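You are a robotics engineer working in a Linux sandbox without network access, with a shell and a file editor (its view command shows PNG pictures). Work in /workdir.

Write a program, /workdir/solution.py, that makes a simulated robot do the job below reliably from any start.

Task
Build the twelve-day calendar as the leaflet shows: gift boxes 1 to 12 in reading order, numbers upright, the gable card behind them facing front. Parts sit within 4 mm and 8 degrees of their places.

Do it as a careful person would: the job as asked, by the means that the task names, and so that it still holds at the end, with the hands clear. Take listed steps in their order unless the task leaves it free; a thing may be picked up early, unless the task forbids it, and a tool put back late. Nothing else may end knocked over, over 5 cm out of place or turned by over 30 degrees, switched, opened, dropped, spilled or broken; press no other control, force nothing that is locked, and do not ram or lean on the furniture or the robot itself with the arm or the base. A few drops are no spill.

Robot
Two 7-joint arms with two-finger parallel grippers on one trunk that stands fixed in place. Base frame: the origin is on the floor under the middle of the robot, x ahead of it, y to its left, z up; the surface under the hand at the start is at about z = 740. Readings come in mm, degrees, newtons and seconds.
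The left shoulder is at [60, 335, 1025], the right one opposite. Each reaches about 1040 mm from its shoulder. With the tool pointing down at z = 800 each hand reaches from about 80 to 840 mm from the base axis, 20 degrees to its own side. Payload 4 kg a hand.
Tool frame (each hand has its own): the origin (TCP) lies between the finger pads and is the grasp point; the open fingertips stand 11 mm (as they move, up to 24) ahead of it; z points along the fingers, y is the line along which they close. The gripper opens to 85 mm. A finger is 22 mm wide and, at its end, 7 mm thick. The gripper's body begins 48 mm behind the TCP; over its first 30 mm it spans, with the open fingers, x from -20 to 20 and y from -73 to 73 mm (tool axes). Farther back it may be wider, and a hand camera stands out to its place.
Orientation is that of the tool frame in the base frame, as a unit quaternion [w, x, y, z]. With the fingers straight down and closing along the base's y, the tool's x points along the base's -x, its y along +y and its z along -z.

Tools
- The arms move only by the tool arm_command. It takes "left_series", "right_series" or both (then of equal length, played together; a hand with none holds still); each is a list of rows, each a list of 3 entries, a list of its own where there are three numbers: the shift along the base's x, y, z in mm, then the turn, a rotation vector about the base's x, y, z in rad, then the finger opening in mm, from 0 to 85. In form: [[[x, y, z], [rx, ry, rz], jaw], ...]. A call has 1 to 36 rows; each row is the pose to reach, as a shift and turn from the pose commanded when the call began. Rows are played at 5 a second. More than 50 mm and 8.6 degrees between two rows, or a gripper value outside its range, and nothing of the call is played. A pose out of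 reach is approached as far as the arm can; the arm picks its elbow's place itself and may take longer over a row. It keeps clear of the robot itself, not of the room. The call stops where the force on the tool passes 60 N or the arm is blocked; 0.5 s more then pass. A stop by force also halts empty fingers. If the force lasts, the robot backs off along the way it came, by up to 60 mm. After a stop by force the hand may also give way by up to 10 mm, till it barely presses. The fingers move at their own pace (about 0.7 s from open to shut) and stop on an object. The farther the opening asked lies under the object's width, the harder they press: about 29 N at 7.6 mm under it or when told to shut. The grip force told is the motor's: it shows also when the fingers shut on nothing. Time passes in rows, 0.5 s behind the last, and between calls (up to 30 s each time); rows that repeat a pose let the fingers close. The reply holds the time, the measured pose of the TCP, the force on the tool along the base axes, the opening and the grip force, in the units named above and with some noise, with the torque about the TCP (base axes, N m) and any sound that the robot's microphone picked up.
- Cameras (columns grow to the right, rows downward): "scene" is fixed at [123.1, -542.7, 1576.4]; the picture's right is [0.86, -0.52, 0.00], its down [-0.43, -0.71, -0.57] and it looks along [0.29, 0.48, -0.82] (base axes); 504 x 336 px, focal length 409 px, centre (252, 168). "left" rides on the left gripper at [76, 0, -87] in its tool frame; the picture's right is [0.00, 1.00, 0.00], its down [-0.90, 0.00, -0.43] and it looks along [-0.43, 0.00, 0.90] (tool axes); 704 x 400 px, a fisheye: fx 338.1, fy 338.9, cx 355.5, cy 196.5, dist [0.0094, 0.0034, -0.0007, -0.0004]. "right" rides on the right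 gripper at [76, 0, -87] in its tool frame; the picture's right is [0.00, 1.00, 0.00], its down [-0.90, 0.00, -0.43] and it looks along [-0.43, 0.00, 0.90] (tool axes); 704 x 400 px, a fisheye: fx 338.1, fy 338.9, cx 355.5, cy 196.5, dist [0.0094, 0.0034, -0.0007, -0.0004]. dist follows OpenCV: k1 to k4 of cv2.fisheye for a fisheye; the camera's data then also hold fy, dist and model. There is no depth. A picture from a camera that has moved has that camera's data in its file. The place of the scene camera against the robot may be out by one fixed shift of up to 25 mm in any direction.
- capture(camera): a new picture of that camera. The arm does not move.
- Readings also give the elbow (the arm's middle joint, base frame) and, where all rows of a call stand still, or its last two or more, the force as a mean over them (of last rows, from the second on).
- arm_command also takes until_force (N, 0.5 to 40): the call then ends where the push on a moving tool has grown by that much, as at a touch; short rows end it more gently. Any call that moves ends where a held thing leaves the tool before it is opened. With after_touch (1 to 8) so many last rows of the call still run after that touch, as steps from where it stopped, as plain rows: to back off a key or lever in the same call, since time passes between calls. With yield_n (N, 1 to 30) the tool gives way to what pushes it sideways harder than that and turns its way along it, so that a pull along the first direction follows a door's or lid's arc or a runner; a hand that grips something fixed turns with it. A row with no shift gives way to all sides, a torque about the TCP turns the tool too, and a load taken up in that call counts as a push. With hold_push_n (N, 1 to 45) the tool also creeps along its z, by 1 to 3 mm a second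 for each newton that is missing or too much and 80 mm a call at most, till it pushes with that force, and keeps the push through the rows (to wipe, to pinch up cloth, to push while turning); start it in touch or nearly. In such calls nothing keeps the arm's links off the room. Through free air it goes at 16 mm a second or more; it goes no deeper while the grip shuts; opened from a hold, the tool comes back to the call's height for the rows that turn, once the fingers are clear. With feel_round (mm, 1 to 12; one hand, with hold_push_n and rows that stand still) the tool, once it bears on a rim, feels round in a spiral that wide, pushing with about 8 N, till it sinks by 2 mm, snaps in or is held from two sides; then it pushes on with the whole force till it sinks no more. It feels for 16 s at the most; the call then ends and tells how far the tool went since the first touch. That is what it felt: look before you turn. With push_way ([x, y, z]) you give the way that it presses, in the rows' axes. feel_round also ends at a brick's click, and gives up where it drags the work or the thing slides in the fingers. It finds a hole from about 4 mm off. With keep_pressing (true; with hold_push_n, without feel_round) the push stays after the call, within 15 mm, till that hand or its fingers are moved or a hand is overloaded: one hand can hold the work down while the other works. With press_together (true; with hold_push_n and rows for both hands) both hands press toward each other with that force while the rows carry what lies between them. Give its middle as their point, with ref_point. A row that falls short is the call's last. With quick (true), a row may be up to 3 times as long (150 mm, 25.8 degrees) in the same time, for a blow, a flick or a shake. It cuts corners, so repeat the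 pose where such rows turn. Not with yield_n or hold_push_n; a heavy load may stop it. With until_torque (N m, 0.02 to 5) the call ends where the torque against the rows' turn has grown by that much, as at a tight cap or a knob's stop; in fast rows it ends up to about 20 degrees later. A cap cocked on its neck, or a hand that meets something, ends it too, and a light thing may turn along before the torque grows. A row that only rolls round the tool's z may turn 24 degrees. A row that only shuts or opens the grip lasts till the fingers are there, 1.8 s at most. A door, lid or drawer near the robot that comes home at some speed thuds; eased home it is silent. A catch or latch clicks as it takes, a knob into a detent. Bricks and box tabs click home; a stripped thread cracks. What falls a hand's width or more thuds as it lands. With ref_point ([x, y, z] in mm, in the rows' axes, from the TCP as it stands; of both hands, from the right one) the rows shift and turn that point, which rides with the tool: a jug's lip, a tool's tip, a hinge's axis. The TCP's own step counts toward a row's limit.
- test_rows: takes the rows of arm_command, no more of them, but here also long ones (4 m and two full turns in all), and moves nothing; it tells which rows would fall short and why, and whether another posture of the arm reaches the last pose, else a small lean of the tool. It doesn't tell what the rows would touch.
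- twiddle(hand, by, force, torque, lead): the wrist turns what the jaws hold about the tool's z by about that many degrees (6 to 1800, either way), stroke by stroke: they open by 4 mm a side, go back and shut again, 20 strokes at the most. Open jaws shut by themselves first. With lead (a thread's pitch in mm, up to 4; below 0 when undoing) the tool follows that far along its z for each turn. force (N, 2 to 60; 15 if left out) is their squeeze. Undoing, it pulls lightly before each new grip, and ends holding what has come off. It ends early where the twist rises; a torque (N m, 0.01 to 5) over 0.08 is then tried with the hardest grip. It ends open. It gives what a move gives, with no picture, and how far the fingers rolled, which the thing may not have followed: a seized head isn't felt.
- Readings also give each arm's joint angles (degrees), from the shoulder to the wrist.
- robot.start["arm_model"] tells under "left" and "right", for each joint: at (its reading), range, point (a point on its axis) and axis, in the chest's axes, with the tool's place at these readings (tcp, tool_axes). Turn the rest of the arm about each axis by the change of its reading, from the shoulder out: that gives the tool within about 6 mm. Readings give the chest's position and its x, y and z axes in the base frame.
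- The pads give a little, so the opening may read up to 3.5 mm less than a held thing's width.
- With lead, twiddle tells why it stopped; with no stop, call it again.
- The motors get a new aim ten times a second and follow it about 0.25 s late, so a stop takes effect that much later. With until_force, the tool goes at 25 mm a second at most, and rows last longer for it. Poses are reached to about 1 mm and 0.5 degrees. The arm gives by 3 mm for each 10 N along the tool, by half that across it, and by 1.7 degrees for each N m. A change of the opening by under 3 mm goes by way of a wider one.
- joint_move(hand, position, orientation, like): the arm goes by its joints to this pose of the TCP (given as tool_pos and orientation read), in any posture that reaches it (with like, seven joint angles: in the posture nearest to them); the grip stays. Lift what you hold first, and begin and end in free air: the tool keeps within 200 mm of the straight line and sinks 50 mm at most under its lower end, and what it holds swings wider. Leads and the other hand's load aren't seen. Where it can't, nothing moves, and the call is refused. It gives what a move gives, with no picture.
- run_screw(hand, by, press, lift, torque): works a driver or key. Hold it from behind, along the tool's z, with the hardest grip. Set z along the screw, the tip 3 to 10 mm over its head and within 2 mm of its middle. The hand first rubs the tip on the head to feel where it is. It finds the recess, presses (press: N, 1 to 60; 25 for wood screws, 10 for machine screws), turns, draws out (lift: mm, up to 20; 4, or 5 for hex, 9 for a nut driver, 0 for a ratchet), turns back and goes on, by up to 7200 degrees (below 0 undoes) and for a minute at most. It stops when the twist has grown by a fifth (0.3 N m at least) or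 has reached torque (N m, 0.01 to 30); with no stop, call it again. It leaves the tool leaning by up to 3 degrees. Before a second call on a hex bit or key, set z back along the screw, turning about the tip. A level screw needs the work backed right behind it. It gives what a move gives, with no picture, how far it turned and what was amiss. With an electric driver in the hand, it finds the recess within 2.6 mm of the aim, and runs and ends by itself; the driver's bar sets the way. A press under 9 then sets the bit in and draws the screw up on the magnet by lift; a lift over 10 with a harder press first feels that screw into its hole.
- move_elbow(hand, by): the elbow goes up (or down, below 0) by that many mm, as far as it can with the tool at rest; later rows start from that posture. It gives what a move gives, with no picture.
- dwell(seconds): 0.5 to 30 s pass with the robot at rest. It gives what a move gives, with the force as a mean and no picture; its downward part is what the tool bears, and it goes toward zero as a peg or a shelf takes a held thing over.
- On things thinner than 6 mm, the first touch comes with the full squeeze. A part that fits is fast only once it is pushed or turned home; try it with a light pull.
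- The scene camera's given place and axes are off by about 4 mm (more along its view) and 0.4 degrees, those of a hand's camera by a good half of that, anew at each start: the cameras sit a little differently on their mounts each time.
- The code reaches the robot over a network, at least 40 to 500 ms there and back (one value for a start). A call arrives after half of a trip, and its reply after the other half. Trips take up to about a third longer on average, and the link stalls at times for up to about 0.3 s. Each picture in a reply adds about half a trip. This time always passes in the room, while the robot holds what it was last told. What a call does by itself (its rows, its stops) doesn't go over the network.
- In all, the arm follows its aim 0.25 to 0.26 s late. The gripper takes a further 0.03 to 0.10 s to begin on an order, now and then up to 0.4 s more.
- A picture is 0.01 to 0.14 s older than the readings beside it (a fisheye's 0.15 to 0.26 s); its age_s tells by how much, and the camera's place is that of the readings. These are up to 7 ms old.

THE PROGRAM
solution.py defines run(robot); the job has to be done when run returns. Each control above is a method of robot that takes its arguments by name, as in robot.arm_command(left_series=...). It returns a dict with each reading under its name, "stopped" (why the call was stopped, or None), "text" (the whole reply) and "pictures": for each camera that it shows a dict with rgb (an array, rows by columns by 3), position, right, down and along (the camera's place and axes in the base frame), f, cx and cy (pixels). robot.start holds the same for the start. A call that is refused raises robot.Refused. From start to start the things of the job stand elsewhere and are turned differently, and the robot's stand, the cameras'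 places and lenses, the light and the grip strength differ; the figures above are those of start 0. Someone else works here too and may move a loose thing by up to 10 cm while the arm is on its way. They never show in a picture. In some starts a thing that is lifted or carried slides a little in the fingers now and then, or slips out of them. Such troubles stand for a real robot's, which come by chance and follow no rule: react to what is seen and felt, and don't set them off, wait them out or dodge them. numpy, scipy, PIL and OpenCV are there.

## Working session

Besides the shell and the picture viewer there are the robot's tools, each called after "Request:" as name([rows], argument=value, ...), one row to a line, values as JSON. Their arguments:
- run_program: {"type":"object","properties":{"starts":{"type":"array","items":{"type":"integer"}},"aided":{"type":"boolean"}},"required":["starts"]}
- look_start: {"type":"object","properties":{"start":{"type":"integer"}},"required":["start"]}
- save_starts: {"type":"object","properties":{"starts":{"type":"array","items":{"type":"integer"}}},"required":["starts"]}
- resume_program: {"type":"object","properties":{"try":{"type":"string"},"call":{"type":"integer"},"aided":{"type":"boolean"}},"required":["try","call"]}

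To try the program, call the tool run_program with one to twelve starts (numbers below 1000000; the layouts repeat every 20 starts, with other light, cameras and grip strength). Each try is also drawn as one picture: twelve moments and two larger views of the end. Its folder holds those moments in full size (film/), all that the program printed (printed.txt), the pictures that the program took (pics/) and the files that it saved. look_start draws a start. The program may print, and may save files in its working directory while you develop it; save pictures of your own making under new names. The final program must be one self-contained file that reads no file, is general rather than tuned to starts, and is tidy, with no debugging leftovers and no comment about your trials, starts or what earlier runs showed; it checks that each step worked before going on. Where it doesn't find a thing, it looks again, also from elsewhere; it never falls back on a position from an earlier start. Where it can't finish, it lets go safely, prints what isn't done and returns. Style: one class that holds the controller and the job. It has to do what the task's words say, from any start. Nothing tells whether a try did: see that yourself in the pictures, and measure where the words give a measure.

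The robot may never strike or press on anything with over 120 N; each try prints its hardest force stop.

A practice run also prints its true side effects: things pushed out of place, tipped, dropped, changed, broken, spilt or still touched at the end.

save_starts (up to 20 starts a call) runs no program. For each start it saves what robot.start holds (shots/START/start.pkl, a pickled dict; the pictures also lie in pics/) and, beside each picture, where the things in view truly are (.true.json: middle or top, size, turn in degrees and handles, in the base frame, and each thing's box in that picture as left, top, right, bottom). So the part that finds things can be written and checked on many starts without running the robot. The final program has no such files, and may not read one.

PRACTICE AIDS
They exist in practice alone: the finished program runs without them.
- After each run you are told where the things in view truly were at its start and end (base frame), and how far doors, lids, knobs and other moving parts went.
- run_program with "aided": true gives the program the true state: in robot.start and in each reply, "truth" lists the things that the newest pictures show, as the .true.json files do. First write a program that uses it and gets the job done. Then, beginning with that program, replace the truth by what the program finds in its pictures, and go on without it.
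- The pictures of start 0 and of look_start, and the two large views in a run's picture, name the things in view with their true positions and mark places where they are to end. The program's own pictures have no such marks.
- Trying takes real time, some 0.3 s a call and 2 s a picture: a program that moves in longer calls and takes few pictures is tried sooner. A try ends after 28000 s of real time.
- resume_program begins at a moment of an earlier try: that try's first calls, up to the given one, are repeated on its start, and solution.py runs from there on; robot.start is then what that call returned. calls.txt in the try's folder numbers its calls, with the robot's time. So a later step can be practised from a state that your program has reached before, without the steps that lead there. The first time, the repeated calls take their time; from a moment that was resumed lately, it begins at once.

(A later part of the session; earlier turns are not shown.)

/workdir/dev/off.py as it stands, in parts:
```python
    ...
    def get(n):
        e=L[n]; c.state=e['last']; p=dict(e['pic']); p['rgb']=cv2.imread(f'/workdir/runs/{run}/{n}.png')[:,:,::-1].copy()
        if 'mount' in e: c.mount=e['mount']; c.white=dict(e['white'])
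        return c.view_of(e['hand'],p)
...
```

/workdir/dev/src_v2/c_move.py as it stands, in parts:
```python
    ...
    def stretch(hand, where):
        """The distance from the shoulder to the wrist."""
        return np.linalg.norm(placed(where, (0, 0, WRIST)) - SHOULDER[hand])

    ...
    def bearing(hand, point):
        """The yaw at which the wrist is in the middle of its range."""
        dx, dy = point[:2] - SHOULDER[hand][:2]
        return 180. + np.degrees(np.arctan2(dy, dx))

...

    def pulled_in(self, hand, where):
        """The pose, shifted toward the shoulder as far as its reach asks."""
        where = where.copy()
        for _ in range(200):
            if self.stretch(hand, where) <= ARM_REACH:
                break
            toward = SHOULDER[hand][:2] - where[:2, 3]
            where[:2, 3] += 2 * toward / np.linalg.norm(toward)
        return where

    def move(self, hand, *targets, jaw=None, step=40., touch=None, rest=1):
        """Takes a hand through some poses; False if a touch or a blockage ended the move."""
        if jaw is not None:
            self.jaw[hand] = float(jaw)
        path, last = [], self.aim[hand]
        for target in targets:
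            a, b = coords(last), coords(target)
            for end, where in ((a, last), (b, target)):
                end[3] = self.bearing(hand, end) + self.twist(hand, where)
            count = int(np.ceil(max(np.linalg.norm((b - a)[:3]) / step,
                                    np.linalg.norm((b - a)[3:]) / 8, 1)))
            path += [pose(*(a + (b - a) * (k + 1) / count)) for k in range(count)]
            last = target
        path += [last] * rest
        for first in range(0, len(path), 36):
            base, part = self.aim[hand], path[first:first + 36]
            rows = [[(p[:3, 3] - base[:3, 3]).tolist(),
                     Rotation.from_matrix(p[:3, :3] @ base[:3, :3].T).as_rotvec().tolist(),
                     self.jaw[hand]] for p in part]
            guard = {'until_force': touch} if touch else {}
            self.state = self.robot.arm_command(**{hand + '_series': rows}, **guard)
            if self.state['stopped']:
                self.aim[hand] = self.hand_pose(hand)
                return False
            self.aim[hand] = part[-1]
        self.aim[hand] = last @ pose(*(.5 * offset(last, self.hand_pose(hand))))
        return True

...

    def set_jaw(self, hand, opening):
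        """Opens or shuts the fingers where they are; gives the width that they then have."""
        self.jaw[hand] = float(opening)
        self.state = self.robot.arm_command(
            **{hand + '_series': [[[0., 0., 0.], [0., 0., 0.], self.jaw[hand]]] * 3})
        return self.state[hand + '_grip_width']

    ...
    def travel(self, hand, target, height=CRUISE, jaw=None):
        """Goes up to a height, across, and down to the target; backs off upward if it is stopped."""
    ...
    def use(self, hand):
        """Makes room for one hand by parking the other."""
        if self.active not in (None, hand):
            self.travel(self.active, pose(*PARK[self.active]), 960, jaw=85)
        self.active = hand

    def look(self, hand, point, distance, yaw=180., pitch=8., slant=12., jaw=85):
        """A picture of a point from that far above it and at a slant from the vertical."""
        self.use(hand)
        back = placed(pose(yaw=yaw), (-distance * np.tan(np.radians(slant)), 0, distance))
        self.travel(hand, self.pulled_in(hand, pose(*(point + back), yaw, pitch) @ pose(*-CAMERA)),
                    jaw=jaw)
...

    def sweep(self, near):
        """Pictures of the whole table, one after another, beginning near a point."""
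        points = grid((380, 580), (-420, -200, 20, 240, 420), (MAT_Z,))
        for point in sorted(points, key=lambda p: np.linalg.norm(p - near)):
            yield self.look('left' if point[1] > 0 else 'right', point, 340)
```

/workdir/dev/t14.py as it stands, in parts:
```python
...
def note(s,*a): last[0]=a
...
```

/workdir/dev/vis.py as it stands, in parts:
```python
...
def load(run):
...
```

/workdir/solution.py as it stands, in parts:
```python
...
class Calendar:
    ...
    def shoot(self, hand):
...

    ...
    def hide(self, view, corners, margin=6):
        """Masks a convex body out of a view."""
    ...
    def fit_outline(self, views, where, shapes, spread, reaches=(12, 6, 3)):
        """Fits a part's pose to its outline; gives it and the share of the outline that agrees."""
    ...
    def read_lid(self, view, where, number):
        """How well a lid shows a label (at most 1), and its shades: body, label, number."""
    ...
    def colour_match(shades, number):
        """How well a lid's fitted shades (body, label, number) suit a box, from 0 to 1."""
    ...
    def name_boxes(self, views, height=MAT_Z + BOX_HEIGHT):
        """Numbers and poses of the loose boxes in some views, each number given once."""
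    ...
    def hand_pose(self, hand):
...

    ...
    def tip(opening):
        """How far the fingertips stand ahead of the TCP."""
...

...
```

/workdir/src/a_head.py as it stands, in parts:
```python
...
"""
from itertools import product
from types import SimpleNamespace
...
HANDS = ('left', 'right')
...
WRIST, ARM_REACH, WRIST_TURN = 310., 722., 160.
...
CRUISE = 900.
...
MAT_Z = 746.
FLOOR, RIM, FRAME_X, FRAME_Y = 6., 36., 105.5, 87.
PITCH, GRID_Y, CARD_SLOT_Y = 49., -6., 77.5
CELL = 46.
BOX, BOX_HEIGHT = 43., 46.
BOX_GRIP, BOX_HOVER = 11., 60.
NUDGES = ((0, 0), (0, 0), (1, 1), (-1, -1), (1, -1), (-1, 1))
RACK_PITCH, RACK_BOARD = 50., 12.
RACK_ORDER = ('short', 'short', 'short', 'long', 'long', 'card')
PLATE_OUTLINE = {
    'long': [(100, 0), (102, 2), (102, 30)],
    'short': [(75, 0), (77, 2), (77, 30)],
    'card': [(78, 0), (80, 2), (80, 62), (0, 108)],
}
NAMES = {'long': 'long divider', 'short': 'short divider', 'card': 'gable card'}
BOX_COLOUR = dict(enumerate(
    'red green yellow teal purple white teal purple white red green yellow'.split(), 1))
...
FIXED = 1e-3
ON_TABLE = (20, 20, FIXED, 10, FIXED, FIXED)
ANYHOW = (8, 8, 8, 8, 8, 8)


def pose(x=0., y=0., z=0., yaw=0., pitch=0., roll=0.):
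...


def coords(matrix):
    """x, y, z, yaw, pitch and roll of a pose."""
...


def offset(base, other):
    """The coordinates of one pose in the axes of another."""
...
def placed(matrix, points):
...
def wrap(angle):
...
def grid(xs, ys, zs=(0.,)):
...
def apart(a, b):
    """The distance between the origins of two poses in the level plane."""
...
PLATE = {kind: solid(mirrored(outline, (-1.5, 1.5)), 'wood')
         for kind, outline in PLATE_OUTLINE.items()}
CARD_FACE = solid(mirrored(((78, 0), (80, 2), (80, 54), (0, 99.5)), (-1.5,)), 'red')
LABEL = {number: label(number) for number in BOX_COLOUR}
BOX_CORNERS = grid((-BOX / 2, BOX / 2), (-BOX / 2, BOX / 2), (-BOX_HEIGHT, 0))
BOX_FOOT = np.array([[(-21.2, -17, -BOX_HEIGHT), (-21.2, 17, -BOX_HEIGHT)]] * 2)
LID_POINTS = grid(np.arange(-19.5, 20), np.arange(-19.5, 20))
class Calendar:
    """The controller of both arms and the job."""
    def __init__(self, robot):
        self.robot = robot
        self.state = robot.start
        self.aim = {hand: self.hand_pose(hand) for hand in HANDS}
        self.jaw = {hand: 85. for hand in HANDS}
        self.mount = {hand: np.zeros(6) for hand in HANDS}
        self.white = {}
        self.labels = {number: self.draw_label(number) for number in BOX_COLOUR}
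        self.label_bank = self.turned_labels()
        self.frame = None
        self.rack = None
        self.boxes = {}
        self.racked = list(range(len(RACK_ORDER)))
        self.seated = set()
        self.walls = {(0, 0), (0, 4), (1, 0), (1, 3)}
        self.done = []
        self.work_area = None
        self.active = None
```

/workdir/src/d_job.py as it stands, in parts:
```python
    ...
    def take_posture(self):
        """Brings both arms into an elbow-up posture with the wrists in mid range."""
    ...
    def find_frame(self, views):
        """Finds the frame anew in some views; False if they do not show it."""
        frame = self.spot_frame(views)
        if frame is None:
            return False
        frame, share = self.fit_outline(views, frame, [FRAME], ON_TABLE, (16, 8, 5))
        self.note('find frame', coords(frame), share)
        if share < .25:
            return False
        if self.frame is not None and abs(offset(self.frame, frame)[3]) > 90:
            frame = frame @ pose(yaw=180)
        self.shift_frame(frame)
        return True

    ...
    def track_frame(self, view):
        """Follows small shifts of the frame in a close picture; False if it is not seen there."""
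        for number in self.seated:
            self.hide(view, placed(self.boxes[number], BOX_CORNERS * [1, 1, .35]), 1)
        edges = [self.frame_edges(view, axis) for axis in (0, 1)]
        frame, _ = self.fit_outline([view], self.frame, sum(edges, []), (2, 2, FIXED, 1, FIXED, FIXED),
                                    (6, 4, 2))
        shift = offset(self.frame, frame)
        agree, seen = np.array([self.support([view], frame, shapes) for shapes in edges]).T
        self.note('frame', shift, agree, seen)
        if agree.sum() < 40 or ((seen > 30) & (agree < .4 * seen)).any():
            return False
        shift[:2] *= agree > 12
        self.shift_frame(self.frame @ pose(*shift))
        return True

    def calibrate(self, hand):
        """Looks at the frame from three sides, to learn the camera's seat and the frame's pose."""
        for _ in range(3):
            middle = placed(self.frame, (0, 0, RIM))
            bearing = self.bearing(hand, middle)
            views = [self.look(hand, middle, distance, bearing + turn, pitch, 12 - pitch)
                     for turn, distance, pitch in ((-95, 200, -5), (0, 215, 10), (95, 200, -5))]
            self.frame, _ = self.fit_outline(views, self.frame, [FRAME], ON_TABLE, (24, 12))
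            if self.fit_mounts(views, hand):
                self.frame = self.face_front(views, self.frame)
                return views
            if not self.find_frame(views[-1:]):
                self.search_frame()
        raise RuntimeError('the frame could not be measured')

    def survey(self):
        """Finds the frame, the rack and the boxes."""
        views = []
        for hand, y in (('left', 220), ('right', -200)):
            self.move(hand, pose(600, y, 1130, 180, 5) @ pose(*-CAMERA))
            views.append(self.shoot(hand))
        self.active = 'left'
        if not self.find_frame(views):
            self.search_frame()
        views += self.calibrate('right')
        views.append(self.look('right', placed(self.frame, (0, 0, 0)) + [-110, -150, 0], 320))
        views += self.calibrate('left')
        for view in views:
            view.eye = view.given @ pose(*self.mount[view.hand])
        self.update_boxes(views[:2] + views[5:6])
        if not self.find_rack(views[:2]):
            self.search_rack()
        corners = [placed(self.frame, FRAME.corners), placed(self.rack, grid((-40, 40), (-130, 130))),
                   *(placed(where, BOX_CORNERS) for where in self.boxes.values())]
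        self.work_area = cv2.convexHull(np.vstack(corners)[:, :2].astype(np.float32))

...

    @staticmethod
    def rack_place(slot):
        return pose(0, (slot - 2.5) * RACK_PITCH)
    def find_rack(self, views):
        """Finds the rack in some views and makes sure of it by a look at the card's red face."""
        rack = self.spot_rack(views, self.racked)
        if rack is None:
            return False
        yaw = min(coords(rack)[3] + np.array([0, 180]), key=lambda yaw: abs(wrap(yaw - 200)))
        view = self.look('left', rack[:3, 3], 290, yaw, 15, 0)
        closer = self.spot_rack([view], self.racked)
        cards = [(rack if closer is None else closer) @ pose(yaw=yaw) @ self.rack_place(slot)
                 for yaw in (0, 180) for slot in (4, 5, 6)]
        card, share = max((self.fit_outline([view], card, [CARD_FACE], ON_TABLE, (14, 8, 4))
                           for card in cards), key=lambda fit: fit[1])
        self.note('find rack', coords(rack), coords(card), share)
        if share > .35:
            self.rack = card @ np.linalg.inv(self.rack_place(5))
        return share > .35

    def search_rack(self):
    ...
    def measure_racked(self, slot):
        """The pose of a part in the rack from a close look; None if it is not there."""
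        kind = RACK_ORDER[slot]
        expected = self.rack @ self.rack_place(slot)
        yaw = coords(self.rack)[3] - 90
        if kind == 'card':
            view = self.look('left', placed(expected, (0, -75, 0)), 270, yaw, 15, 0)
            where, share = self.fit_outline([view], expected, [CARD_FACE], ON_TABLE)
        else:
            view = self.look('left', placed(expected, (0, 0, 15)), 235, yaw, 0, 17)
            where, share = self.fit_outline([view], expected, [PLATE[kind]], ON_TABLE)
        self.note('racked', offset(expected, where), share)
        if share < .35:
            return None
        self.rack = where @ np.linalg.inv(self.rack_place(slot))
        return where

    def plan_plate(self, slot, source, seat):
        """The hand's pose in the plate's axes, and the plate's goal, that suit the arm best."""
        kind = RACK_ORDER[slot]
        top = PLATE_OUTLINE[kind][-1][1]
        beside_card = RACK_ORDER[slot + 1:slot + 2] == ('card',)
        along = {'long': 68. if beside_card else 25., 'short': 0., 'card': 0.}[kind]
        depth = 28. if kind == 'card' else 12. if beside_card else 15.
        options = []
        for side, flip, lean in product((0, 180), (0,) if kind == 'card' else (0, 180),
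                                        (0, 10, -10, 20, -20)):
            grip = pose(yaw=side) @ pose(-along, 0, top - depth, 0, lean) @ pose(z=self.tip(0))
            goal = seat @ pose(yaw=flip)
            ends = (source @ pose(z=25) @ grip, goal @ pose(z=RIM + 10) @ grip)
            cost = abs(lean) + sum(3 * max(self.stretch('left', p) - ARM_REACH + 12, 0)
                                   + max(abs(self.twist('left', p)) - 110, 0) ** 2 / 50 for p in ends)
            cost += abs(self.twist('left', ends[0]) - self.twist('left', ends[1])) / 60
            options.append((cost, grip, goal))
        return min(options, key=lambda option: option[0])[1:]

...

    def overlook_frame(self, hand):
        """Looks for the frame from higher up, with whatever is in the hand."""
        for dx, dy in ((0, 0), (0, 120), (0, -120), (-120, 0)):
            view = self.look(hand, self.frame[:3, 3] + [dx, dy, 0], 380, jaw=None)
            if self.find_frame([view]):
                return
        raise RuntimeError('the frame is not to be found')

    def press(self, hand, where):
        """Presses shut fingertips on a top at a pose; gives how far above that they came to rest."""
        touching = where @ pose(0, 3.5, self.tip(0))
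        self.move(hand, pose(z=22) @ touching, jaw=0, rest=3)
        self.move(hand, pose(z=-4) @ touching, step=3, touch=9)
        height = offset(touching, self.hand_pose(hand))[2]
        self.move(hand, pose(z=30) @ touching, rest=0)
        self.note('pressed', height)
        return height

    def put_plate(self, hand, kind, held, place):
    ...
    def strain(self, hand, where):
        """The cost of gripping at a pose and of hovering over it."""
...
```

```bash
cd /workdir
python3 - <<'E'
p='src/c_move.py'; s=open(p).read()
a=s.index("        self.aim[hand] = last @ pose(*(.5"); b=s.index("    def set_jaw")
s=s[:a]+'''        error = offset(last, self.hand_pose(hand))
        arrived = np.linalg.norm(error[:3]) < 8 and np.linalg.norm(error[3:]) < 4
        self.aim[hand] = last @ pose(*(error / 2 if arrived else error))
        return arrived

    def spiral(self, hand, goal, held, top, bottom, radius, touch=8):
        """Lowers a held part on a narrow spiral, which lets it find an opening.

        Gives the height over its goal at which it came to rest.
        """
        path = [pose(radius * np.cos(k * np.pi / 3), radius * np.sin(k * np.pi / 3), z)
                for k, z in enumerate(np.arange(top, bottom, -.5))] + [pose(z=bottom)]
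        self.move(hand, *(goal @ p @ np.linalg.inv(held) for p in path), step=8, touch=touch, rest=3)
        return offset(goal, self.hand_pose(hand) @ held)[2]

    def lower(self, hand, goal, held, bottom, touch):
        """Lowers a held part straight until it touches; gives its height over its goal."""
        self.move(hand, goal @ pose(z=bottom) @ np.linalg.inv(held), step=3.5, touch=touch)
        return offset(goal, self.hand_pose(hand) @ held)[2]

    def press(self, hand, top, force=9):
        """Presses shut fingertips on a top at a pose; gives how far above it they came to rest."""
        def cost(option):
            where = top @ pose(0, 0, 0, *option) @ pose(0, 3.5, self.tip(0))
            return (2 * abs(option[1]) + min(self.strain(hand, where, 30), 1000)
                    + abs(self.twist(hand, where) - self.twist(hand, self.aim[hand])) / 20)

        turn, lean = min(product((45, 135, 225, 315), (0, 10, -10, 20, -20)), key=cost)
        tips = np.linalg.inv(pose(0, 0, 9 * np.sin(np.radians(abs(lean))), turn, lean)
                             @ pose(0, 3.5, self.tip(0)))
        self.move(hand, top @ pose(z=32) @ np.linalg.inv(tips), jaw=0, rest=3)
        height = self.lower(hand, top, tips, -5, force)
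        self.move(hand, top @ pose(z=32) @ np.linalg.inv(tips), rest=0)
        return height

'''+s[b:]
s=s.replace('''    def pulled_in(self, hand, where):''','''    def strain(self, hand, where, rise):
        """The cost of taking a hand to a pose from that far above it."""
        twist = abs(self.twist(hand, where))
        if self.stretch(hand, pose(z=rise) @ where) > ARM_REACH or twist > WRIST_TURN:
            return np.inf
        return max(twist - 110, 0) ** 2 / 100

    def pulled_in(self, hand, where):''')
s=s.replace('''    def sweep(self, near):''','''    def glances(self, hand, point, jaw=62):
        """Pictures of a point: one from where the hand is, then some from around it, past any glare."""
        yield self.shoot(hand)
        yaw = coords(self.aim[hand])[3]
        for shift in ((70, 0), (10, 75), (10, -75)):
            where = self.at_height(pose(*point, yaw) @ pose(*shift), max(CRUISE + 20, point[2] + 110))
            self.travel(hand, self.pulled_in(hand, where), jaw=jaw)
            yield self.shoot(hand)

    def sweep(self, near):''')
open(p,'w').write(s)

p='src/a_head.py'; s=open(p).read()
s=s.replace("NUDGES = ((0, 0), (0, 0), (1, 1), (-1, -1), (1, -1), (-1, 1))\n","")
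s=s.replace("CELL = 46.\n","CELL, DEPTH = 46., RIM - FLOOR\n")
s=s.replace("""        self.done = []
""","""        self.load = None
""")
s=s.replace("""BOX_CORNERS = grid(""","""CARD_TOP = np.array([(x, 0, 108 - 46 * abs(x) / 80) for x in range(-80, 81, 10)])
BOX_CORNERS = grid(""")
s=s.replace("ANYHOW = (8, 8, 8, 8, 8, 8)\n","")
open(p,'w').write(s)

p='src/d_job.py'; s=open(p).read()
s=s.replace("        self.note('find frame', coords(frame), share)\n","").replace("        self.note('frame', shift, agree, seen)\n","").replace("                                    (6, 4, 2))","                                    (9, 5, 2))")
s=s.replace("        self.note('find rack', coords(rack), coords(card), share)\n","").replace("        self.note('racked', offset(expected, where), share)\n","")
a=s.index("    def calibrate")
s=s[:a]+'''    def overlook_frame(self, hand):
        """Finds the frame anew from higher up, with whatever is in the hand."""
        for dx, dy in ((0, 0), (0, 120), (0, -120), (-120, 0)):
            view = self.look(hand, self.frame[:3, 3] + [dx, dy, 0], 340, jaw=None)
            if self.find_frame([view]):
                self.track_frame(view)
                return
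        raise RuntimeError('the frame is not to be found')

    def frame_in_place(self, hand, view):
        """Updates the frame from a close picture; False if the hand has to follow it."""
        before = self.frame
        if self.track_frame(view):
            return apart(before, self.frame) < 8
        self.overlook_frame(hand)
        return False

'''+s[a:]
a=s.index("    def plan_plate")
s=s[:a]+'''    def meets_card(self, where):
        """Whether the gripper or its camera at this pose would meet the card in the rack."""
        x, y, z = placed(np.linalg.inv(where) @ self.rack @ self.rack_place(CARD), CARD_TOP).T
        knuckles = (np.abs(x) < 26) & (np.abs(y) < 76) & (z > 25)
        camera = (np.abs(x + 30) < 78) & (np.abs(y) < 48) & (z > 60)
        return CARD in self.racked and (knuckles | camera).any()

    def plan_plate(self, slot, source, seat):
        """The hand's pose in the plate's axes, and the plate's goal, that suit the arm best."""
        kind = RACK_ORDER[slot]
        top = PLATE_OUTLINE[kind][-1][1]
        along = 68. if slot == CARD - 1 else 25. if kind == 'long' else 0.
        depth = 12. if slot == CARD - 1 else 28. if kind == 'card' else 15.
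        options = []
        for side, flip, lean in product((0, 180), (0,) if kind == 'card' else (0, 180),
                                        (0, 10, -10, 20, -20)):
            grip = pose(yaw=side) @ pose(-along, 0, top - depth, 0, lean) @ pose(z=self.tip(0))
            goal = seat @ pose(yaw=flip)
            ends = (source @ pose(z=25) @ grip, goal @ pose(z=RIM + 10) @ grip)
            cost = abs(lean) + sum(3 * max(self.stretch('left', p) - ARM_REACH + 12, 0)
                                   + max(abs(self.twist('left', p)) - 110, 0) ** 2 / 50 for p in ends)
            cost += abs(self.twist('left', ends[0]) - self.twist('left', ends[1])) / 60
            cost += 40 * (slot != CARD and self.meets_card(goal @ grip))
            options.append((cost, grip, goal))
        return min(options, key=lambda option: option[0])[1:]

    def pick_plate(self, slot, place):
        """Takes a part out of the rack; gives its pose in the hand and its place in the frame."""
        hand = 'left'
        for _ in range(4):
            source = self.measure_racked(slot)
            if source is None:
                self.search_rack()
                continue
            grip, goal = self.plan_plate(slot, source, self.frame @ place)
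            above = source @ pose(z=28) @ grip
            if not (self.travel(hand, above, 915, jaw=20) and self.move(hand, above)):
                continue
            if self.move(hand, source @ grip, step=6, touch=4) and 1 < self.set_jaw(hand, 0) < 5:
                held = np.linalg.inv(self.hand_pose(hand)) @ source
                held[1, 3] = 0
                self.load = (hand, source, held)
                self.move(hand, source @ pose(z=22) @ grip, step=8, rest=0)
                return held, np.linalg.inv(self.frame) @ goal
            self.set_jaw(hand, 20)
            self.move(hand, above)
        raise RuntimeError(f'a {NAMES[RACK_ORDER[slot]]} could not be taken from the rack')

    def aim_plate(self, hand, kind, held, place):
        """Brings a held part over its slot; gives its pose in the hand as seen there."""
        hover = pose(z=DEPTH + (30 if kind == 'card' else 20))
        height = MAT_Z + (70 if kind == 'card' else 130) - placed(held, PLATE[kind].corners)[:, 2].min()
        for _ in range(5):
            target = self.frame @ place @ hover @ np.linalg.inv(held)
            near = apart(target, self.aim[hand]) < 15
            arrived = self.holds(hand) and self.travel(hand, target, 0 if near else height)
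            if not self.holds(hand):
                return None
            if not arrived:
                continue
            view = self.shoot(hand)
            where, share = self.fit_outline([view], view.tool @ held, [PLATE[kind]],
                                            (3, 1, FIXED, .3, FIXED, FIXED), (10, 5, 3))
            if share > .5:
                held = np.linalg.inv(view.tool) @ where
            self.hide(view, placed(where, PLATE[kind].corners))
            if self.frame_in_place(hand, view):
                return held
        raise RuntimeError(f'the {NAMES[kind]} could not be brought over its slot')

    def level_plate(self, hand, kind, held, place):
        """Sets a held part on the level tops beside its slot, which rights it in the fingers."""
        rest = self.frame @ place @ pose(0, -22, BOX_HEIGHT if kind == 'card' else DEPTH)
        above = rest @ pose(z=20) @ np.linalg.inv(held)
        self.move(hand, self.at_height(self.aim[hand], above[2, 3]), above, step=10)
        height = np.clip(self.lower(hand, rest, held, -8, 14), -6, 10)
        self.move(hand, above, step=10)
        return held @ pose(z=-height)

    def put_plate(self, hand, kind, held, place):
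        """Lowers a held part into its slot and lets go; False if it left the fingers on the way."""
        for radius in (2, 2.5, 3, 3.5, 3.5):
            held = self.aim_plate(hand, kind, held, place)
            if held is None:
                return False
            goal = self.frame @ place
            height = self.spiral(hand, goal, held, DEPTH + 6, DEPTH - 8, radius)
            hangs = abs(np.dot(self.state[hand + '_torque'], goal[:3, 1])) > .16
            if not self.holds(hand):
                break
            if height < DEPTH - 5.5 and not hangs:
                height = self.lower(hand, goal, held, -5, 10)
                if height > 6:
                    self.spiral(hand, goal, held, height, -3, 1, touch=14)
                break
            held = self.level_plate(hand, kind, held, place)
        else:
            raise RuntimeError(f'the {NAMES[kind]} does not go into its slot')
        self.release(hand, 16, 45)
        return True

    def seat_plate(self, hand, kind, place):
        """Presses a part home; True if its top is then felt at the right height."""
        half, shoulder = PLATE_OUTLINE[kind][2]
        top = pose(z=PLATE_OUTLINE[kind][-1][1])
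        for force in (9, 14, 20):
            height = self.press(hand, self.frame @ place @ top, force)
            if abs(height) < 2.5:
                return True
            self.overlook_frame(hand)
            self.travel(hand, self.at_height(self.aim[hand], CRUISE + 30), jaw=0)
            for side in (-1, 1) if height > 0 and kind != 'card' else ():
                self.press(hand, self.frame @ place @ pose(side * (half - 14), 0, shoulder), force)
        return False

    def set_plate(self, slot, place):
        kind = RACK_ORDER[slot]
        for _ in range(4):
            held, turned = self.pick_plate(slot, place)
            if self.put_plate('left', kind, held, turned):
                self.racked.remove(slot)
                if not self.seat_plate('left', kind, place):
                    raise RuntimeError(f'the {NAMES[kind]} does not sit in its slot')
                return
        raise RuntimeError(f'the {NAMES[kind]} keeps slipping from the fingers')

    def set_divider(self, slot, axis, line):
        """Sets a divider on a line of the grid; the lines are counted along one of the frame's axes."""
        place = pose((line - 2) * PITCH, GRID_Y, FLOOR, 90) if axis == 0 else \\
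            pose(0, GRID_Y + (line - 1.5) * PITCH, FLOOR)
        self.set_plate(slot, place)
        self.walls.add((axis, line))

    # ------------------------------------------------------------------ boxes

    @staticmethod
    def cell(number):
        """Where a box's lid belongs in the frame."""
        row, column = divmod(number - 1, 4)
        return pose((column - 1.5) * PITCH, GRID_Y + (1 - row) * PITCH, FLOOR + BOX_HEIGHT)

    def update_boxes(self, views):
        """Takes over the loose boxes that some views show; gives their numbers."""
        found = self.name_boxes(views)
        self.boxes = {n: where for n, where in self.boxes.items()
                      if n in self.seated or all(apart(where, new) > 35 for new in found.values())}
        self.boxes.update(found)
        return set(found)

    def search_box(self, number):
        near = self.boxes.pop(number, self.frame)[:3, 3]
        if not any(number in self.update_boxes([view]) for view in self.sweep(near)):
            raise RuntimeError(f'box {number} is not to be found')

    def see_box_at(self, view, number, goal):
        """The pose of a box if a picture shows it at its goal, within the allowance; else None."""
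        where, share = self.fit_outline([view], goal, [LABEL[number]], ON_TABLE, (8, 4, 2))
        match, shades = self.read_lid(view, where, number)
        error = offset(goal, where)
        if (share > .6 and match > .5 and self.colour_match(shades, number) > .3
                and np.abs(error[:2]).max() < 3.5 and abs(error[3]) < 6):
            return where
        return None

    def obstacles(self, number):
        """Points on the level outlines of the things that fingers round a box could meet."""
        def ring(half_x, half_y):
            return np.vstack([grid(np.linspace(-half_x, half_x, int(half_x)), (-half_y, half_y)),
                              grid((-half_x, half_x), np.linspace(-half_y, half_y, int(half_y)))])

        points = [placed(where, ring(BOX / 2, BOX / 2))
                  for n, where in self.boxes.items() if n != number and n not in self.seated]
        return np.vstack([*points, placed(self.frame, ring(FRAME_X, FRAME_Y)),
                          placed(self.rack, ring(42, 140)),
                          placed(self.rack @ self.rack_place(CARD), ring(80, 3))])

    def finger_room(self, number, where):
        """The free gaps beside a box on the two sides where a hand at this pose has its fingers."""
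        points = placed(np.linalg.inv(where), self.obstacles(number))
        ys = points[np.abs(points[:, 0]) < 14, 1]
        return np.array([np.min(side * ys[side * ys > 0], initial=99.) for side in (1, -1)]) - BOX / 2

    def has_neighbour(self, number, grip):
        """Whether a seated box stands under a finger when this one is set in with that grip."""
        beside = [self.cell(number) @ pose(*(side * PITCH * grip[:3, 1])) for side in (-1, 1)]
        return any(apart(self.cell(n), where) < 20 for n in self.seated for where in beside)

    def box_options(self, number, source, goal, final):
        """Ways to take a box from one pose to another as (cost, hand, grip), best first."""
        options = []
        for hand, turn, lean in product(HANDS, (0, 90, 180, 270), (0, 14, -14)):
            grip = pose(0, 0, -BOX_GRIP, turn, lean) @ pose(z=self.tip(BOX))
            a, b = source @ grip, goal @ grip
            cost = self.strain(hand, a, BOX_HOVER) + self.strain(hand, b, BOX_HOVER) + 2 * abs(lean)
            if cost == np.inf or self.meets_card(a) or self.meets_card(b):
                continue
            room = self.finger_room(number, source @ pose(yaw=turn)).min()
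            if room > 9.5:
                cost += abs(self.twist(hand, a) - self.twist(hand, b)) / 30 + 3 * max(20 - room, 0)
                cost += 15 * (hand != self.active) + 8 * (final and self.has_neighbour(number, grip))
                options.append((cost, hand, grip))
        return sorted(options, key=lambda option: option[0])

    @staticmethod
    def over(base, point, half_x, half_y):
        return (np.abs(placed(np.linalg.inv(base), point)[:2]) < (half_x, half_y)).all()

    def free_spot(self, number):
        """A pose on the mat where a box can be put down and taken on to its cell, or None."""
        source, goal = self.boxes[number], self.frame @ self.cell(number)
        obstacles = self.obstacles(number)
        best = (np.inf, None)
        for point in grid(range(250, 800, 20), range(-450, 450, 20), (MAT_Z + BOX_HEIGHT,)):
            if (cv2.pointPolygonTest(self.work_area, tuple(point[:2]), True) < 20
                    or np.linalg.norm(obstacles[:, :2] - point[:2], axis=1).min() < 42
                    or self.over(self.frame, point, FRAME_X, FRAME_Y)
                    or self.over(self.rack, point, 80, 140)):
                continue
            for yaw in range(0, 360, 90):
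                spot = pose(*point, coords(self.frame)[3] + yaw)
                there = self.box_options(number, source, spot, False)
                onward = there and self.box_options(number, spot, goal, True)
                if onward:
                    cost = there[0][0] + onward[0][0] + apart(spot, source) / 50
                    best = min(best, (cost, spot), key=lambda option: option[0])
        return best[1]

    def pick_box(self, number, hand, grip):
        """Grips a box; gives its pose in the hand, or None if it has to be planned for anew."""
        self.use(hand)
        expected = self.boxes[number]
        if not self.travel(hand, expected @ pose(z=BOX_HOVER) @ grip, jaw=62):
            return None
        if not any(number in self.update_boxes([view]) for view in self.glances(hand, expected[:3, 3])):
            self.search_box(number)
            return None
        source = self.boxes[number]
        room = self.finger_room(number, source @ pose(yaw=coords(grip)[3]))
        if apart(expected, source) > 15 or abs(offset(expected, source)[3]) > 15 or room.min() < 9:
            return None
        play = np.clip((room - 7.5) / 2, 1, 7)
        grip = grip @ pose(y=(play[0] - play[1]) / 2)
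        above = source @ pose(z=19) @ grip
        if (self.travel(hand, above, self.aim[hand][2, 3], jaw=BOX + play.sum())
                and self.move(hand, source @ grip, step=5, touch=4)
                and abs(self.set_jaw(hand, 30) - BOX + 1) < 3):
            held = np.linalg.inv(self.hand_pose(hand)) @ source
            held = pose(held[0, 3], 0, held[2, 3]) @ np.linalg.inv(pose(0, 0, 0, *coords(grip)[3:]))
            self.load = (hand, source, held)
            return held
        self.release(hand, BOX + play.sum(), BOX_HOVER)
        return None

    def see_held_box(self, view, number, held):
        """A held box's pose in the hand, from its squeezed label and its near lower edge."""
        ratio = np.clip(self.state[view.hand + '_grip_width'] / BOX, .96, 1)
        lid = SimpleNamespace(edges=LABEL[number].edges * (1 + np.abs(held[1, :3]) * (ratio - 1)),
                              material=LABEL[number].material)
        turn = 90 * round(coords(np.linalg.inv(held))[3] / 90)
        foot = SimpleNamespace(edges=placed(pose(yaw=turn), BOX_FOOT), material=None)
        spread = (5, 5, 5, 3, 3, 3)
        for dx, dz in ((0, 0), (0, -6), (6, 0), (-6, 0), (12, -6), (-12, -6)):
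            where, _ = self.fit_outline([view], view.tool @ pose(dx, 0, dz) @ held, [lid], spread, (10, 5))
            where, share = self.fit_outline([view], where, [lid, foot], spread, (7, 4, 2))
            if share > .8:
                return np.linalg.inv(view.tool) @ where
        return held

    def carry_height(self, hand, target, held):
        """The height of the hand at which a held box passes over everything on its way."""
        card = placed(self.rack @ self.rack_place(CARD), CARD_TOP)
        way = np.linspace(self.aim[hand][:2, 3], target[:2, 3], 30)
        past_card = np.linalg.norm(way[:, None] - card[:, :2], axis=2).min() < 60
        top = card[:, 2].max() if past_card else MAT_Z + FLOOR + BOX_HEIGHT
        return top + BOX_HOVER - held[2, 3]

    def aim_box(self, number, hand, held, spot):
        """Brings a held box over its cell or a spot; gives its pose in the hand as seen there."""
        for _ in range(5):
            goal = self.frame @ self.cell(number) if spot is None else spot
            target = goal @ pose(z=BOX_HOVER) @ np.linalg.inv(held)
            arrived = self.holds(hand) and self.travel(hand, target, self.carry_height(hand, target, held))
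            if not self.holds(hand):
                return None
            if not arrived:
                continue
            view = self.shoot(hand)
            held = self.see_held_box(view, number, held)
            self.hide(view, placed(view.tool @ held, BOX_CORNERS))
            if spot is not None or self.frame_in_place(hand, view):
                return held
        raise RuntimeError(f'box {number} could not be brought over its place')

    def enter_cell(self, number, hand, held, radius):
        """Lowers a held box as deep into its cell as the fingers may go; False if it catches."""
        goal, grip = self.frame @ self.cell(number), np.linalg.inv(held)
        self.move(hand, goal @ pose(z=BOX_HEIGHT + 4) @ grip, rest=0)
        if self.spiral(hand, goal, held, DEPTH + 3, DEPTH - 6, radius, touch=7) > DEPTH - 3.5:
            return False
        bottom = -2.
        if self.has_neighbour(number, grip):
            bottom = 2.5 - placed(grip, grid((-11, 11), (0,), (-self.tip(BOX),)))[:, 2].min()
        return self.lower(hand, goal, held, bottom, 4) < max(bottom + 3, 18)

    def put_box(self, number, hand, held, spot):
        """Sets a held box into its cell, or onto a spot; False if it left the fingers on the way."""
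        for radius in (1.2, 2, 2.5, 3, 3):
            held = self.aim_box(number, hand, held, spot)
            if held is None:
                return False
            if spot is None:
                placed_well = self.enter_cell(number, hand, held, radius)
            else:
                placed_well = self.lower(hand, spot, held, -2, 4) < 5
            if placed_well or not self.holds(hand):
                self.release(hand, 52, 20)
                return True
            self.move(hand, pose(z=30) @ self.aim[hand], step=10)
        raise RuntimeError(f'box {number} does not go into its place')

    def confirm_box(self, number, hand, grip):
        """Looks whether a box sits in its cell, and if so counts it as seated."""
        goal = self.frame @ self.cell(number)
        self.move(hand, goal @ pose(z=BOX_HOVER) @ grip, jaw=62)
        for view in self.glances(hand, goal[:3, 3]):
            bare = copy.deepcopy(view)
            self.hide(bare, placed(goal, BOX_ABOVE_RIM), 3)
            self.track_frame(bare)
            where = self.see_box_at(view, number, self.frame @ self.cell(number))
            if where is not None:
                self.boxes[number] = where
                self.seated.add(number)
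                return True
        return False

    def set_box(self, number):
        """Brings a box into its cell, by way of a free spot where no single grip reaches."""
        for _ in range(10):
            if number not in self.boxes:
                self.search_box(number)
            source, goal, spot = self.boxes[number], self.frame @ self.cell(number), None
            options = self.box_options(number, source, goal, True)
            if not options:
                spot = self.free_spot(number)
                if spot is None:
                    break
                options = self.box_options(number, source, spot, False)
            _, hand, grip = options[0]
            held = self.pick_box(number, hand, grip)
            if held is None:
                continue
            if not self.put_box(number, hand, held, spot):
                self.boxes[number] = self.hand_pose(hand)
            elif spot is not None:
                self.boxes[number] = spot
                continue
            elif self.confirm_box(number, hand, grip):
                return
            self.search_box(number)
        raise RuntimeError(f'box {number} could not be set in')

    # ------------------------------------------------------------------ the job

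    def inspect(self):
        """Looks the finished calendar over from its front; gives what is not seen to be right."""
        unseen, card_seen = set(BOX_COLOUR), False
        hand = self.active
        for dx, distance in ((0, 250), (-70, 220), (70, 220), (0, 190)):
            front = coords(self.frame)[3] + 90
            yaw = min((front, front + 90, front - 90),
                      key=lambda yaw: max(abs(wrap(yaw - self.bearing(hand, self.frame[:3, 3]))), 140))
            view = self.look(hand, placed(self.frame, (dx, -20, FLOOR + BOX_HEIGHT)), distance, yaw, 10, 8)
            card = self.frame @ CARD_PLACE
            where, share = self.fit_outline([view], card, [CARD_FACE], (3, 3, 3, 2, FIXED, FIXED), (6, 3))
            card_seen |= share > .3 and np.abs(offset(card, where)[:4]).max() < 4
            unseen = {n for n in unseen if self.see_box_at(view, n, self.frame @ self.cell(n)) is None}
            if card_seen and not unseen:
                break
            self.track_frame(view)
        return [f'box {n}' for n in sorted(unseen)] + [NAMES['card']] * (not card_seen)

    def let_go(self):
        """Puts back whatever is still held, and parks the hand in use."""
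        if self.load and self.holds(self.load[0]):
            hand, home, held = self.load
            self.move(hand, pose(z=40) @ self.aim[hand], step=5)
            self.travel(hand, home @ pose(z=BOX_HOVER) @ np.linalg.inv(held), 960)
            self.lower(hand, home, held, -3, 5)
            self.release(hand, self.state[hand + '_grip_width'] + 14, 40)
        self.use(None)

    def build(self):
        steps = [('survey of the kit', self.survey),
                 ('back long divider', partial(self.set_divider, 3, 1, 2)),
                 ('front long divider', partial(self.set_divider, 4, 1, 1)),
                 *((f'short divider {line}', partial(self.set_divider, 3 - line, 0, line))
                   for line in (1, 2, 3)),
                 *((f'box {number}', partial(self.set_box, number)) for number in BOX_COLOUR),
                 (NAMES['card'], partial(self.set_plate, CARD, CARD_PLACE))]
        try:
            while steps:
                steps[0][1]()
                del steps[0]
            doubts = self.inspect()
            print('Not seen in place: ' + ', '.join(doubts) if doubts else 'The calendar is built.')
        except (RuntimeError, self.robot.Refused) as trouble:
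            print(f'Stopped: {trouble}. Not done:', ', '.join(name for name, _ in steps) or 'final look')
        self.let_go()


def run(robot):
    Calendar(robot).build()
'''
s=s.replace('''        """Finds the frame, the rack and the boxes."""
        views = []''','''        """Finds the frame, the rack and the boxes."""
        self.take_posture()
        views = []''')
s=s.replace("BOX_CORNERS * [1, 1, .35]","BOX_ABOVE_RIM").replace("self.rack_place(5)","self.rack_place(CARD)").replace("for slot in (4, 5, 6)]","for slot in (CARD - 1, CARD, CARD + 1)]")
open(p,'w').write(s)

p='src/c_move.py'; s=open(p).read()
s=s.replace('''    @staticmethod
    def at_height''','''    def holds(self, hand):
        """Whether something keeps the fingers from shutting as far as they were told."""
        return self.state[hand + '_grip_width'] > self.jaw[hand] + 1

    def release(self, hand, opening, rise):
        self.set_jaw(hand, opening)
        self.load = None
        self.move(hand, pose(z=rise) @ self.aim[hand], step=15, rest=0)

    @staticmethod
    def at_height''')
s=s.replace('''        """Makes room for one hand by parking the other."""''','''        """Makes room for one hand, or for none, by parking the one in use."""''')
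open(p,'w').write(s)
p='src/a_head.py'; s=open(p).read()
s=s.replace("from itertools import product","import copy\nfrom functools import partial\nfrom itertools import product")
s=s.replace("PLATE_OUTLINE = {","CARD = RACK_ORDER.index('card')\nPLATE_OUTLINE = {")
s=s.replace("BOX_FOOT =","BOX_ABOVE_RIM = grid((-BOX / 2, BOX / 2), (-BOX / 2, BOX / 2), (DEPTH - BOX_HEIGHT, 0))\nBOX_FOOT =")
s=s.replace("CARD_TOP =","CARD_PLACE = pose(0, CARD_SLOT_Y, FLOOR)\nCARD_TOP =")
open(p,'w').write(s)
E
cat > dev/harness.py <<'E'


# ---------------------------------------------------------------- DEV HARNESS
import pickle as _pickle, traceback as _tb, time as _time, sys as _sys, inspect as _inspect
np.set_printoptions(suppress=True, linewidth=220, precision=2)
_out = open('out.txt', 'w'); _log = {}; _G = SimpleNamespace(calls=0, truth=None)
def _fmt(a):
    if isinstance(a, np.ndarray):
        if a.shape == (4, 4): a = coords(a)
        return '[' + ' '.join('%.1f' % x for x in a.ravel()[:12]) + ']'
    if isinstance(a, (float, np.floating)): return '%.2f' % a
    if isinstance(a, dict): return '{' + ', '.join(f'{k}:{_fmt(v)}' for k, v in a.items()) + '}'
    if isinstance(a, (tuple, list)): return '(' + ' '.join(_fmt(x) for x in a) + ')'
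    if isinstance(a, SimpleNamespace): return '.'
    return str(a)[:150]
def _note(self, *a):
    print('#%d %.0fs' % (_G.calls, self.state['clock']), *[_fmt(x) for x in a], file=_out, flush=True)
Calendar.note = _note
class _Spy:
    def __init__(s, r): s.r = r; s.start = r.start; s.Refused = r.Refused; s.prev = None
    def __getattr__(s, n):
        f = getattr(s.r, n)
        def g(**k):
            _G.calls += 1
            rep = f(**k)
            if rep.get('truth'): _G.truth = rep['truth']
            if n not in ('capture', 'test_rows'):
                odd = [l for l in rep['text'].split('\n') if not l.startswith(('clock', 'left_', 'right_', 'chest', 'left joints', 'right joints')) and 'changed by as much' not in l]
                if odd: print('   !! #%d' % _G.calls, n, ' | '.join(odd)[:300], [rep[h + '_tool_pos'] for h in HANDS], file=_out, flush=True)
            return rep
        return g
_view_of = Calendar.view_of
def _logged_view(self, hand, picture):
    v = _view_of(self, hand, picture); name = 'p%03d' % _G.calls
    pic = dict(picture); rgb = pic.pop('rgb'); cv2.imwrite(name + '.png', rgb[:, :, ::-1])
    _log[name] = dict(pic=pic, hand=hand, truth=_G.truth, last={k: x for k, x in self.state.items() if k not in ('pictures', 'arm_model')},
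                      **copy.deepcopy({k: getattr(self, k) for k in ('mount', 'white', 'frame', 'rack', 'boxes', 'walls', 'seated', 'racked', 'work_area')}))
    _pickle.dump(_log, open('log.pkl', 'wb'))
    if _G.truth:
        if self.load and self.holds(hand): self.debug_truth(v, 'held')
        odd = [(t['name'], t['centre'], t['yaw'], t['tilt']) for t in _G.truth if t['tilt'] > 4]
        if odd and not (self.load and self.holds(hand)): self.note('      L', odd)
    return v
Calendar.view_of = _logged_view
def _debug_truth(self, view, tag):
    T = _G.truth or []
    fr = [t for t in T if 'frame' in t['name']]
    tool = self.hand_pose(view.hand)
    near = sorted((t for t in T if 'frame' not in t['name']), key=lambda t: np.linalg.norm(np.array(t['centre']) - placed(tool, (0, 0, -30))))[:1]
    for t in near:
        F = pose(*fr[0]['centre'][:2], MAT_Z, fr[0]['yaw']) if fr else self.frame
        self.note('      T', tag, t['name'], 'in hand', placed(np.linalg.inv(tool), t['centre']), 'in frame', placed(np.linalg.inv(F), t['centre']), 'yaw', wrap(t['yaw'] - coords(F)[3]), 'tilt', t['tilt'], 'frame err', offset(F, self.frame)[[0, 1, 3]])
Calendar.debug_truth = _debug_truth
def _wrap(name, before=None, after=None):
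    if not hasattr(Calendar, name): return
    f = getattr(Calendar, name)
    def g(self, *a, **k):
        if before: self.note(name, *before(self, *a, **k))
        r = f(self, *a, **k)
        if after:
            x = after(self, r, _sys._getframe(1).f_code.co_name, *a, **k)
            if x is not None: self.note('  ' + name, *x)
        return r
    setattr(Calendar, name, g)
_wrap('fit_outline', after=lambda s, r, by, v, w, *a, **k: None if by in ('spot_boxes', 'calibrate') or by == 'see_held_box' and len(a[0]) == 1 else (by, offset(w, r[0]), r[1]))
_wrap('track_frame', after=lambda s, r, by, *a: None if r else ('FAILED', by))
_wrap('spiral', after=lambda s, r, by, h, g, held, *a, **k: (a, offset(g, s.hand_pose(h) @ held), 'F', np.array(s.state[h + '_contact_force']) @ g[:3, :3], '100T', 100 * np.array(s.state[h + '_torque']) @ g[:3, :3], 'STOP' if s.state['stopped'] else ''))
_wrap('lower', after=lambda s, r, by, h, g, held, *a, **k: (by, a, r))
_wrap('survey', after=lambda s, r, by: (s.frame, s.rack, s.mount, sorted(s.boxes)))
_wrap('pick_box', after=lambda s, r, by, n, h, g: (n, h, coords(g)[3:5], s.boxes.get(n), 'NONE' if r is None else r))
_wrap('see_box_at', after=lambda s, r, by, v, n, g: ('UNSEEN', n, s.read_lid(v, g, n)[0]) if r is None else None)
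for _n in ('search_box', 'search_rack', 'search_frame', 'overlook_frame', 'level_plate', 'free_spot', 'set_box', 'set_plate', 'right_box', 'recover_plate', 'hand_over'):
    _wrap(_n, before=lambda s, *a, **k: a)
_wrap('inspect', after=lambda s, r, by: (r,))
_run = run
def run(robot):
    t = _time.time()
    try: _run(_Spy(robot))
    except Exception: print(_tb.format_exc(), file=_out, flush=True); print('CRASH')
    print('real time %.0f s' % (_time.time() - t), file=_out, flush=True)
E
./mk.sh; python3 -m pyflakes solution.py 2>&1 | head; cat dev/t9.py
```

```text
python3.13: No module named pyflakes
from off import *
Calendar.note=lambda s,*a: None
for s in range(int(sys.argv[1]),int(sys.argv[2])):
    t=time.time(); c,V,T=shot(s)
    F=[t for t in T if t['name']=='calendar frame'][0]; C=[t for t in T if t['name']=='gable card'][0]
    c.frame=pose(*F['centre'][:2],746,F['yaw']); c.rack=pose(*C['centre'][:2],758,C['yaw'])@pose(0,-125)
    B=c.name_boxes(V); TB=[t for t in T if t['name']=='gift box']
    err=np.array([offset(pose(*TB[n-1]['centre'][:2],792,TB[n-1]['yaw']),w)[[0,1,3]] for n,w in B.items() if n<=9])
    c.boxes=dict(B); c.boxes.update({n+1:pose(*b['centre'][:2],792,b['yaw']) for n,b in enumerate(TB)})
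    corners = [placed(c.frame, FRAME.corners), placed(c.rack, grid((-40, 40), (-130, 130))), *(placed(where, BOX_CORNERS) for where in c.boxes.values())]
    c.work_area = cv2.convexHull(np.vstack(corners)[:, :2].astype(np.float32))
    out=[]; t1=time.time(); c.active='left'
    for n in range(1,13):
        if n not in c.boxes: out.append('?'); c.seated.add(n); c.boxes[n]=c.frame@c.cell(n); continue
        g=c.frame@c.cell(n); o=c.box_options(n,c.boxes[n],g,True); tag=''
        if not o:
            sp=c.free_spot(n)
            if sp is None: tag='FAIL'
            else:
                o=c.box_options(n,c.boxes[n],sp,False); tag=o[0][1][0]+'>'; c.active=o[0][1]; c.boxes[n]=sp; o=c.box_options(n,sp,g,True)
        if o: tag+=o[0][1][0]+'%d'%min(coords(o[0][2])[4].round(),99); c.active=o[0][1]
        out.append(tag); c.seated.add(n); c.boxes[n]=g
    print(s,F['centre'][:2],F['yaw'],'miss',[n for n in range(1,13) if n not in B],np.abs(err).max(0).round(0),' '.join(out),'%.0fs %.0fs'%(t1-t,time.time()-t1),flush=True)
```

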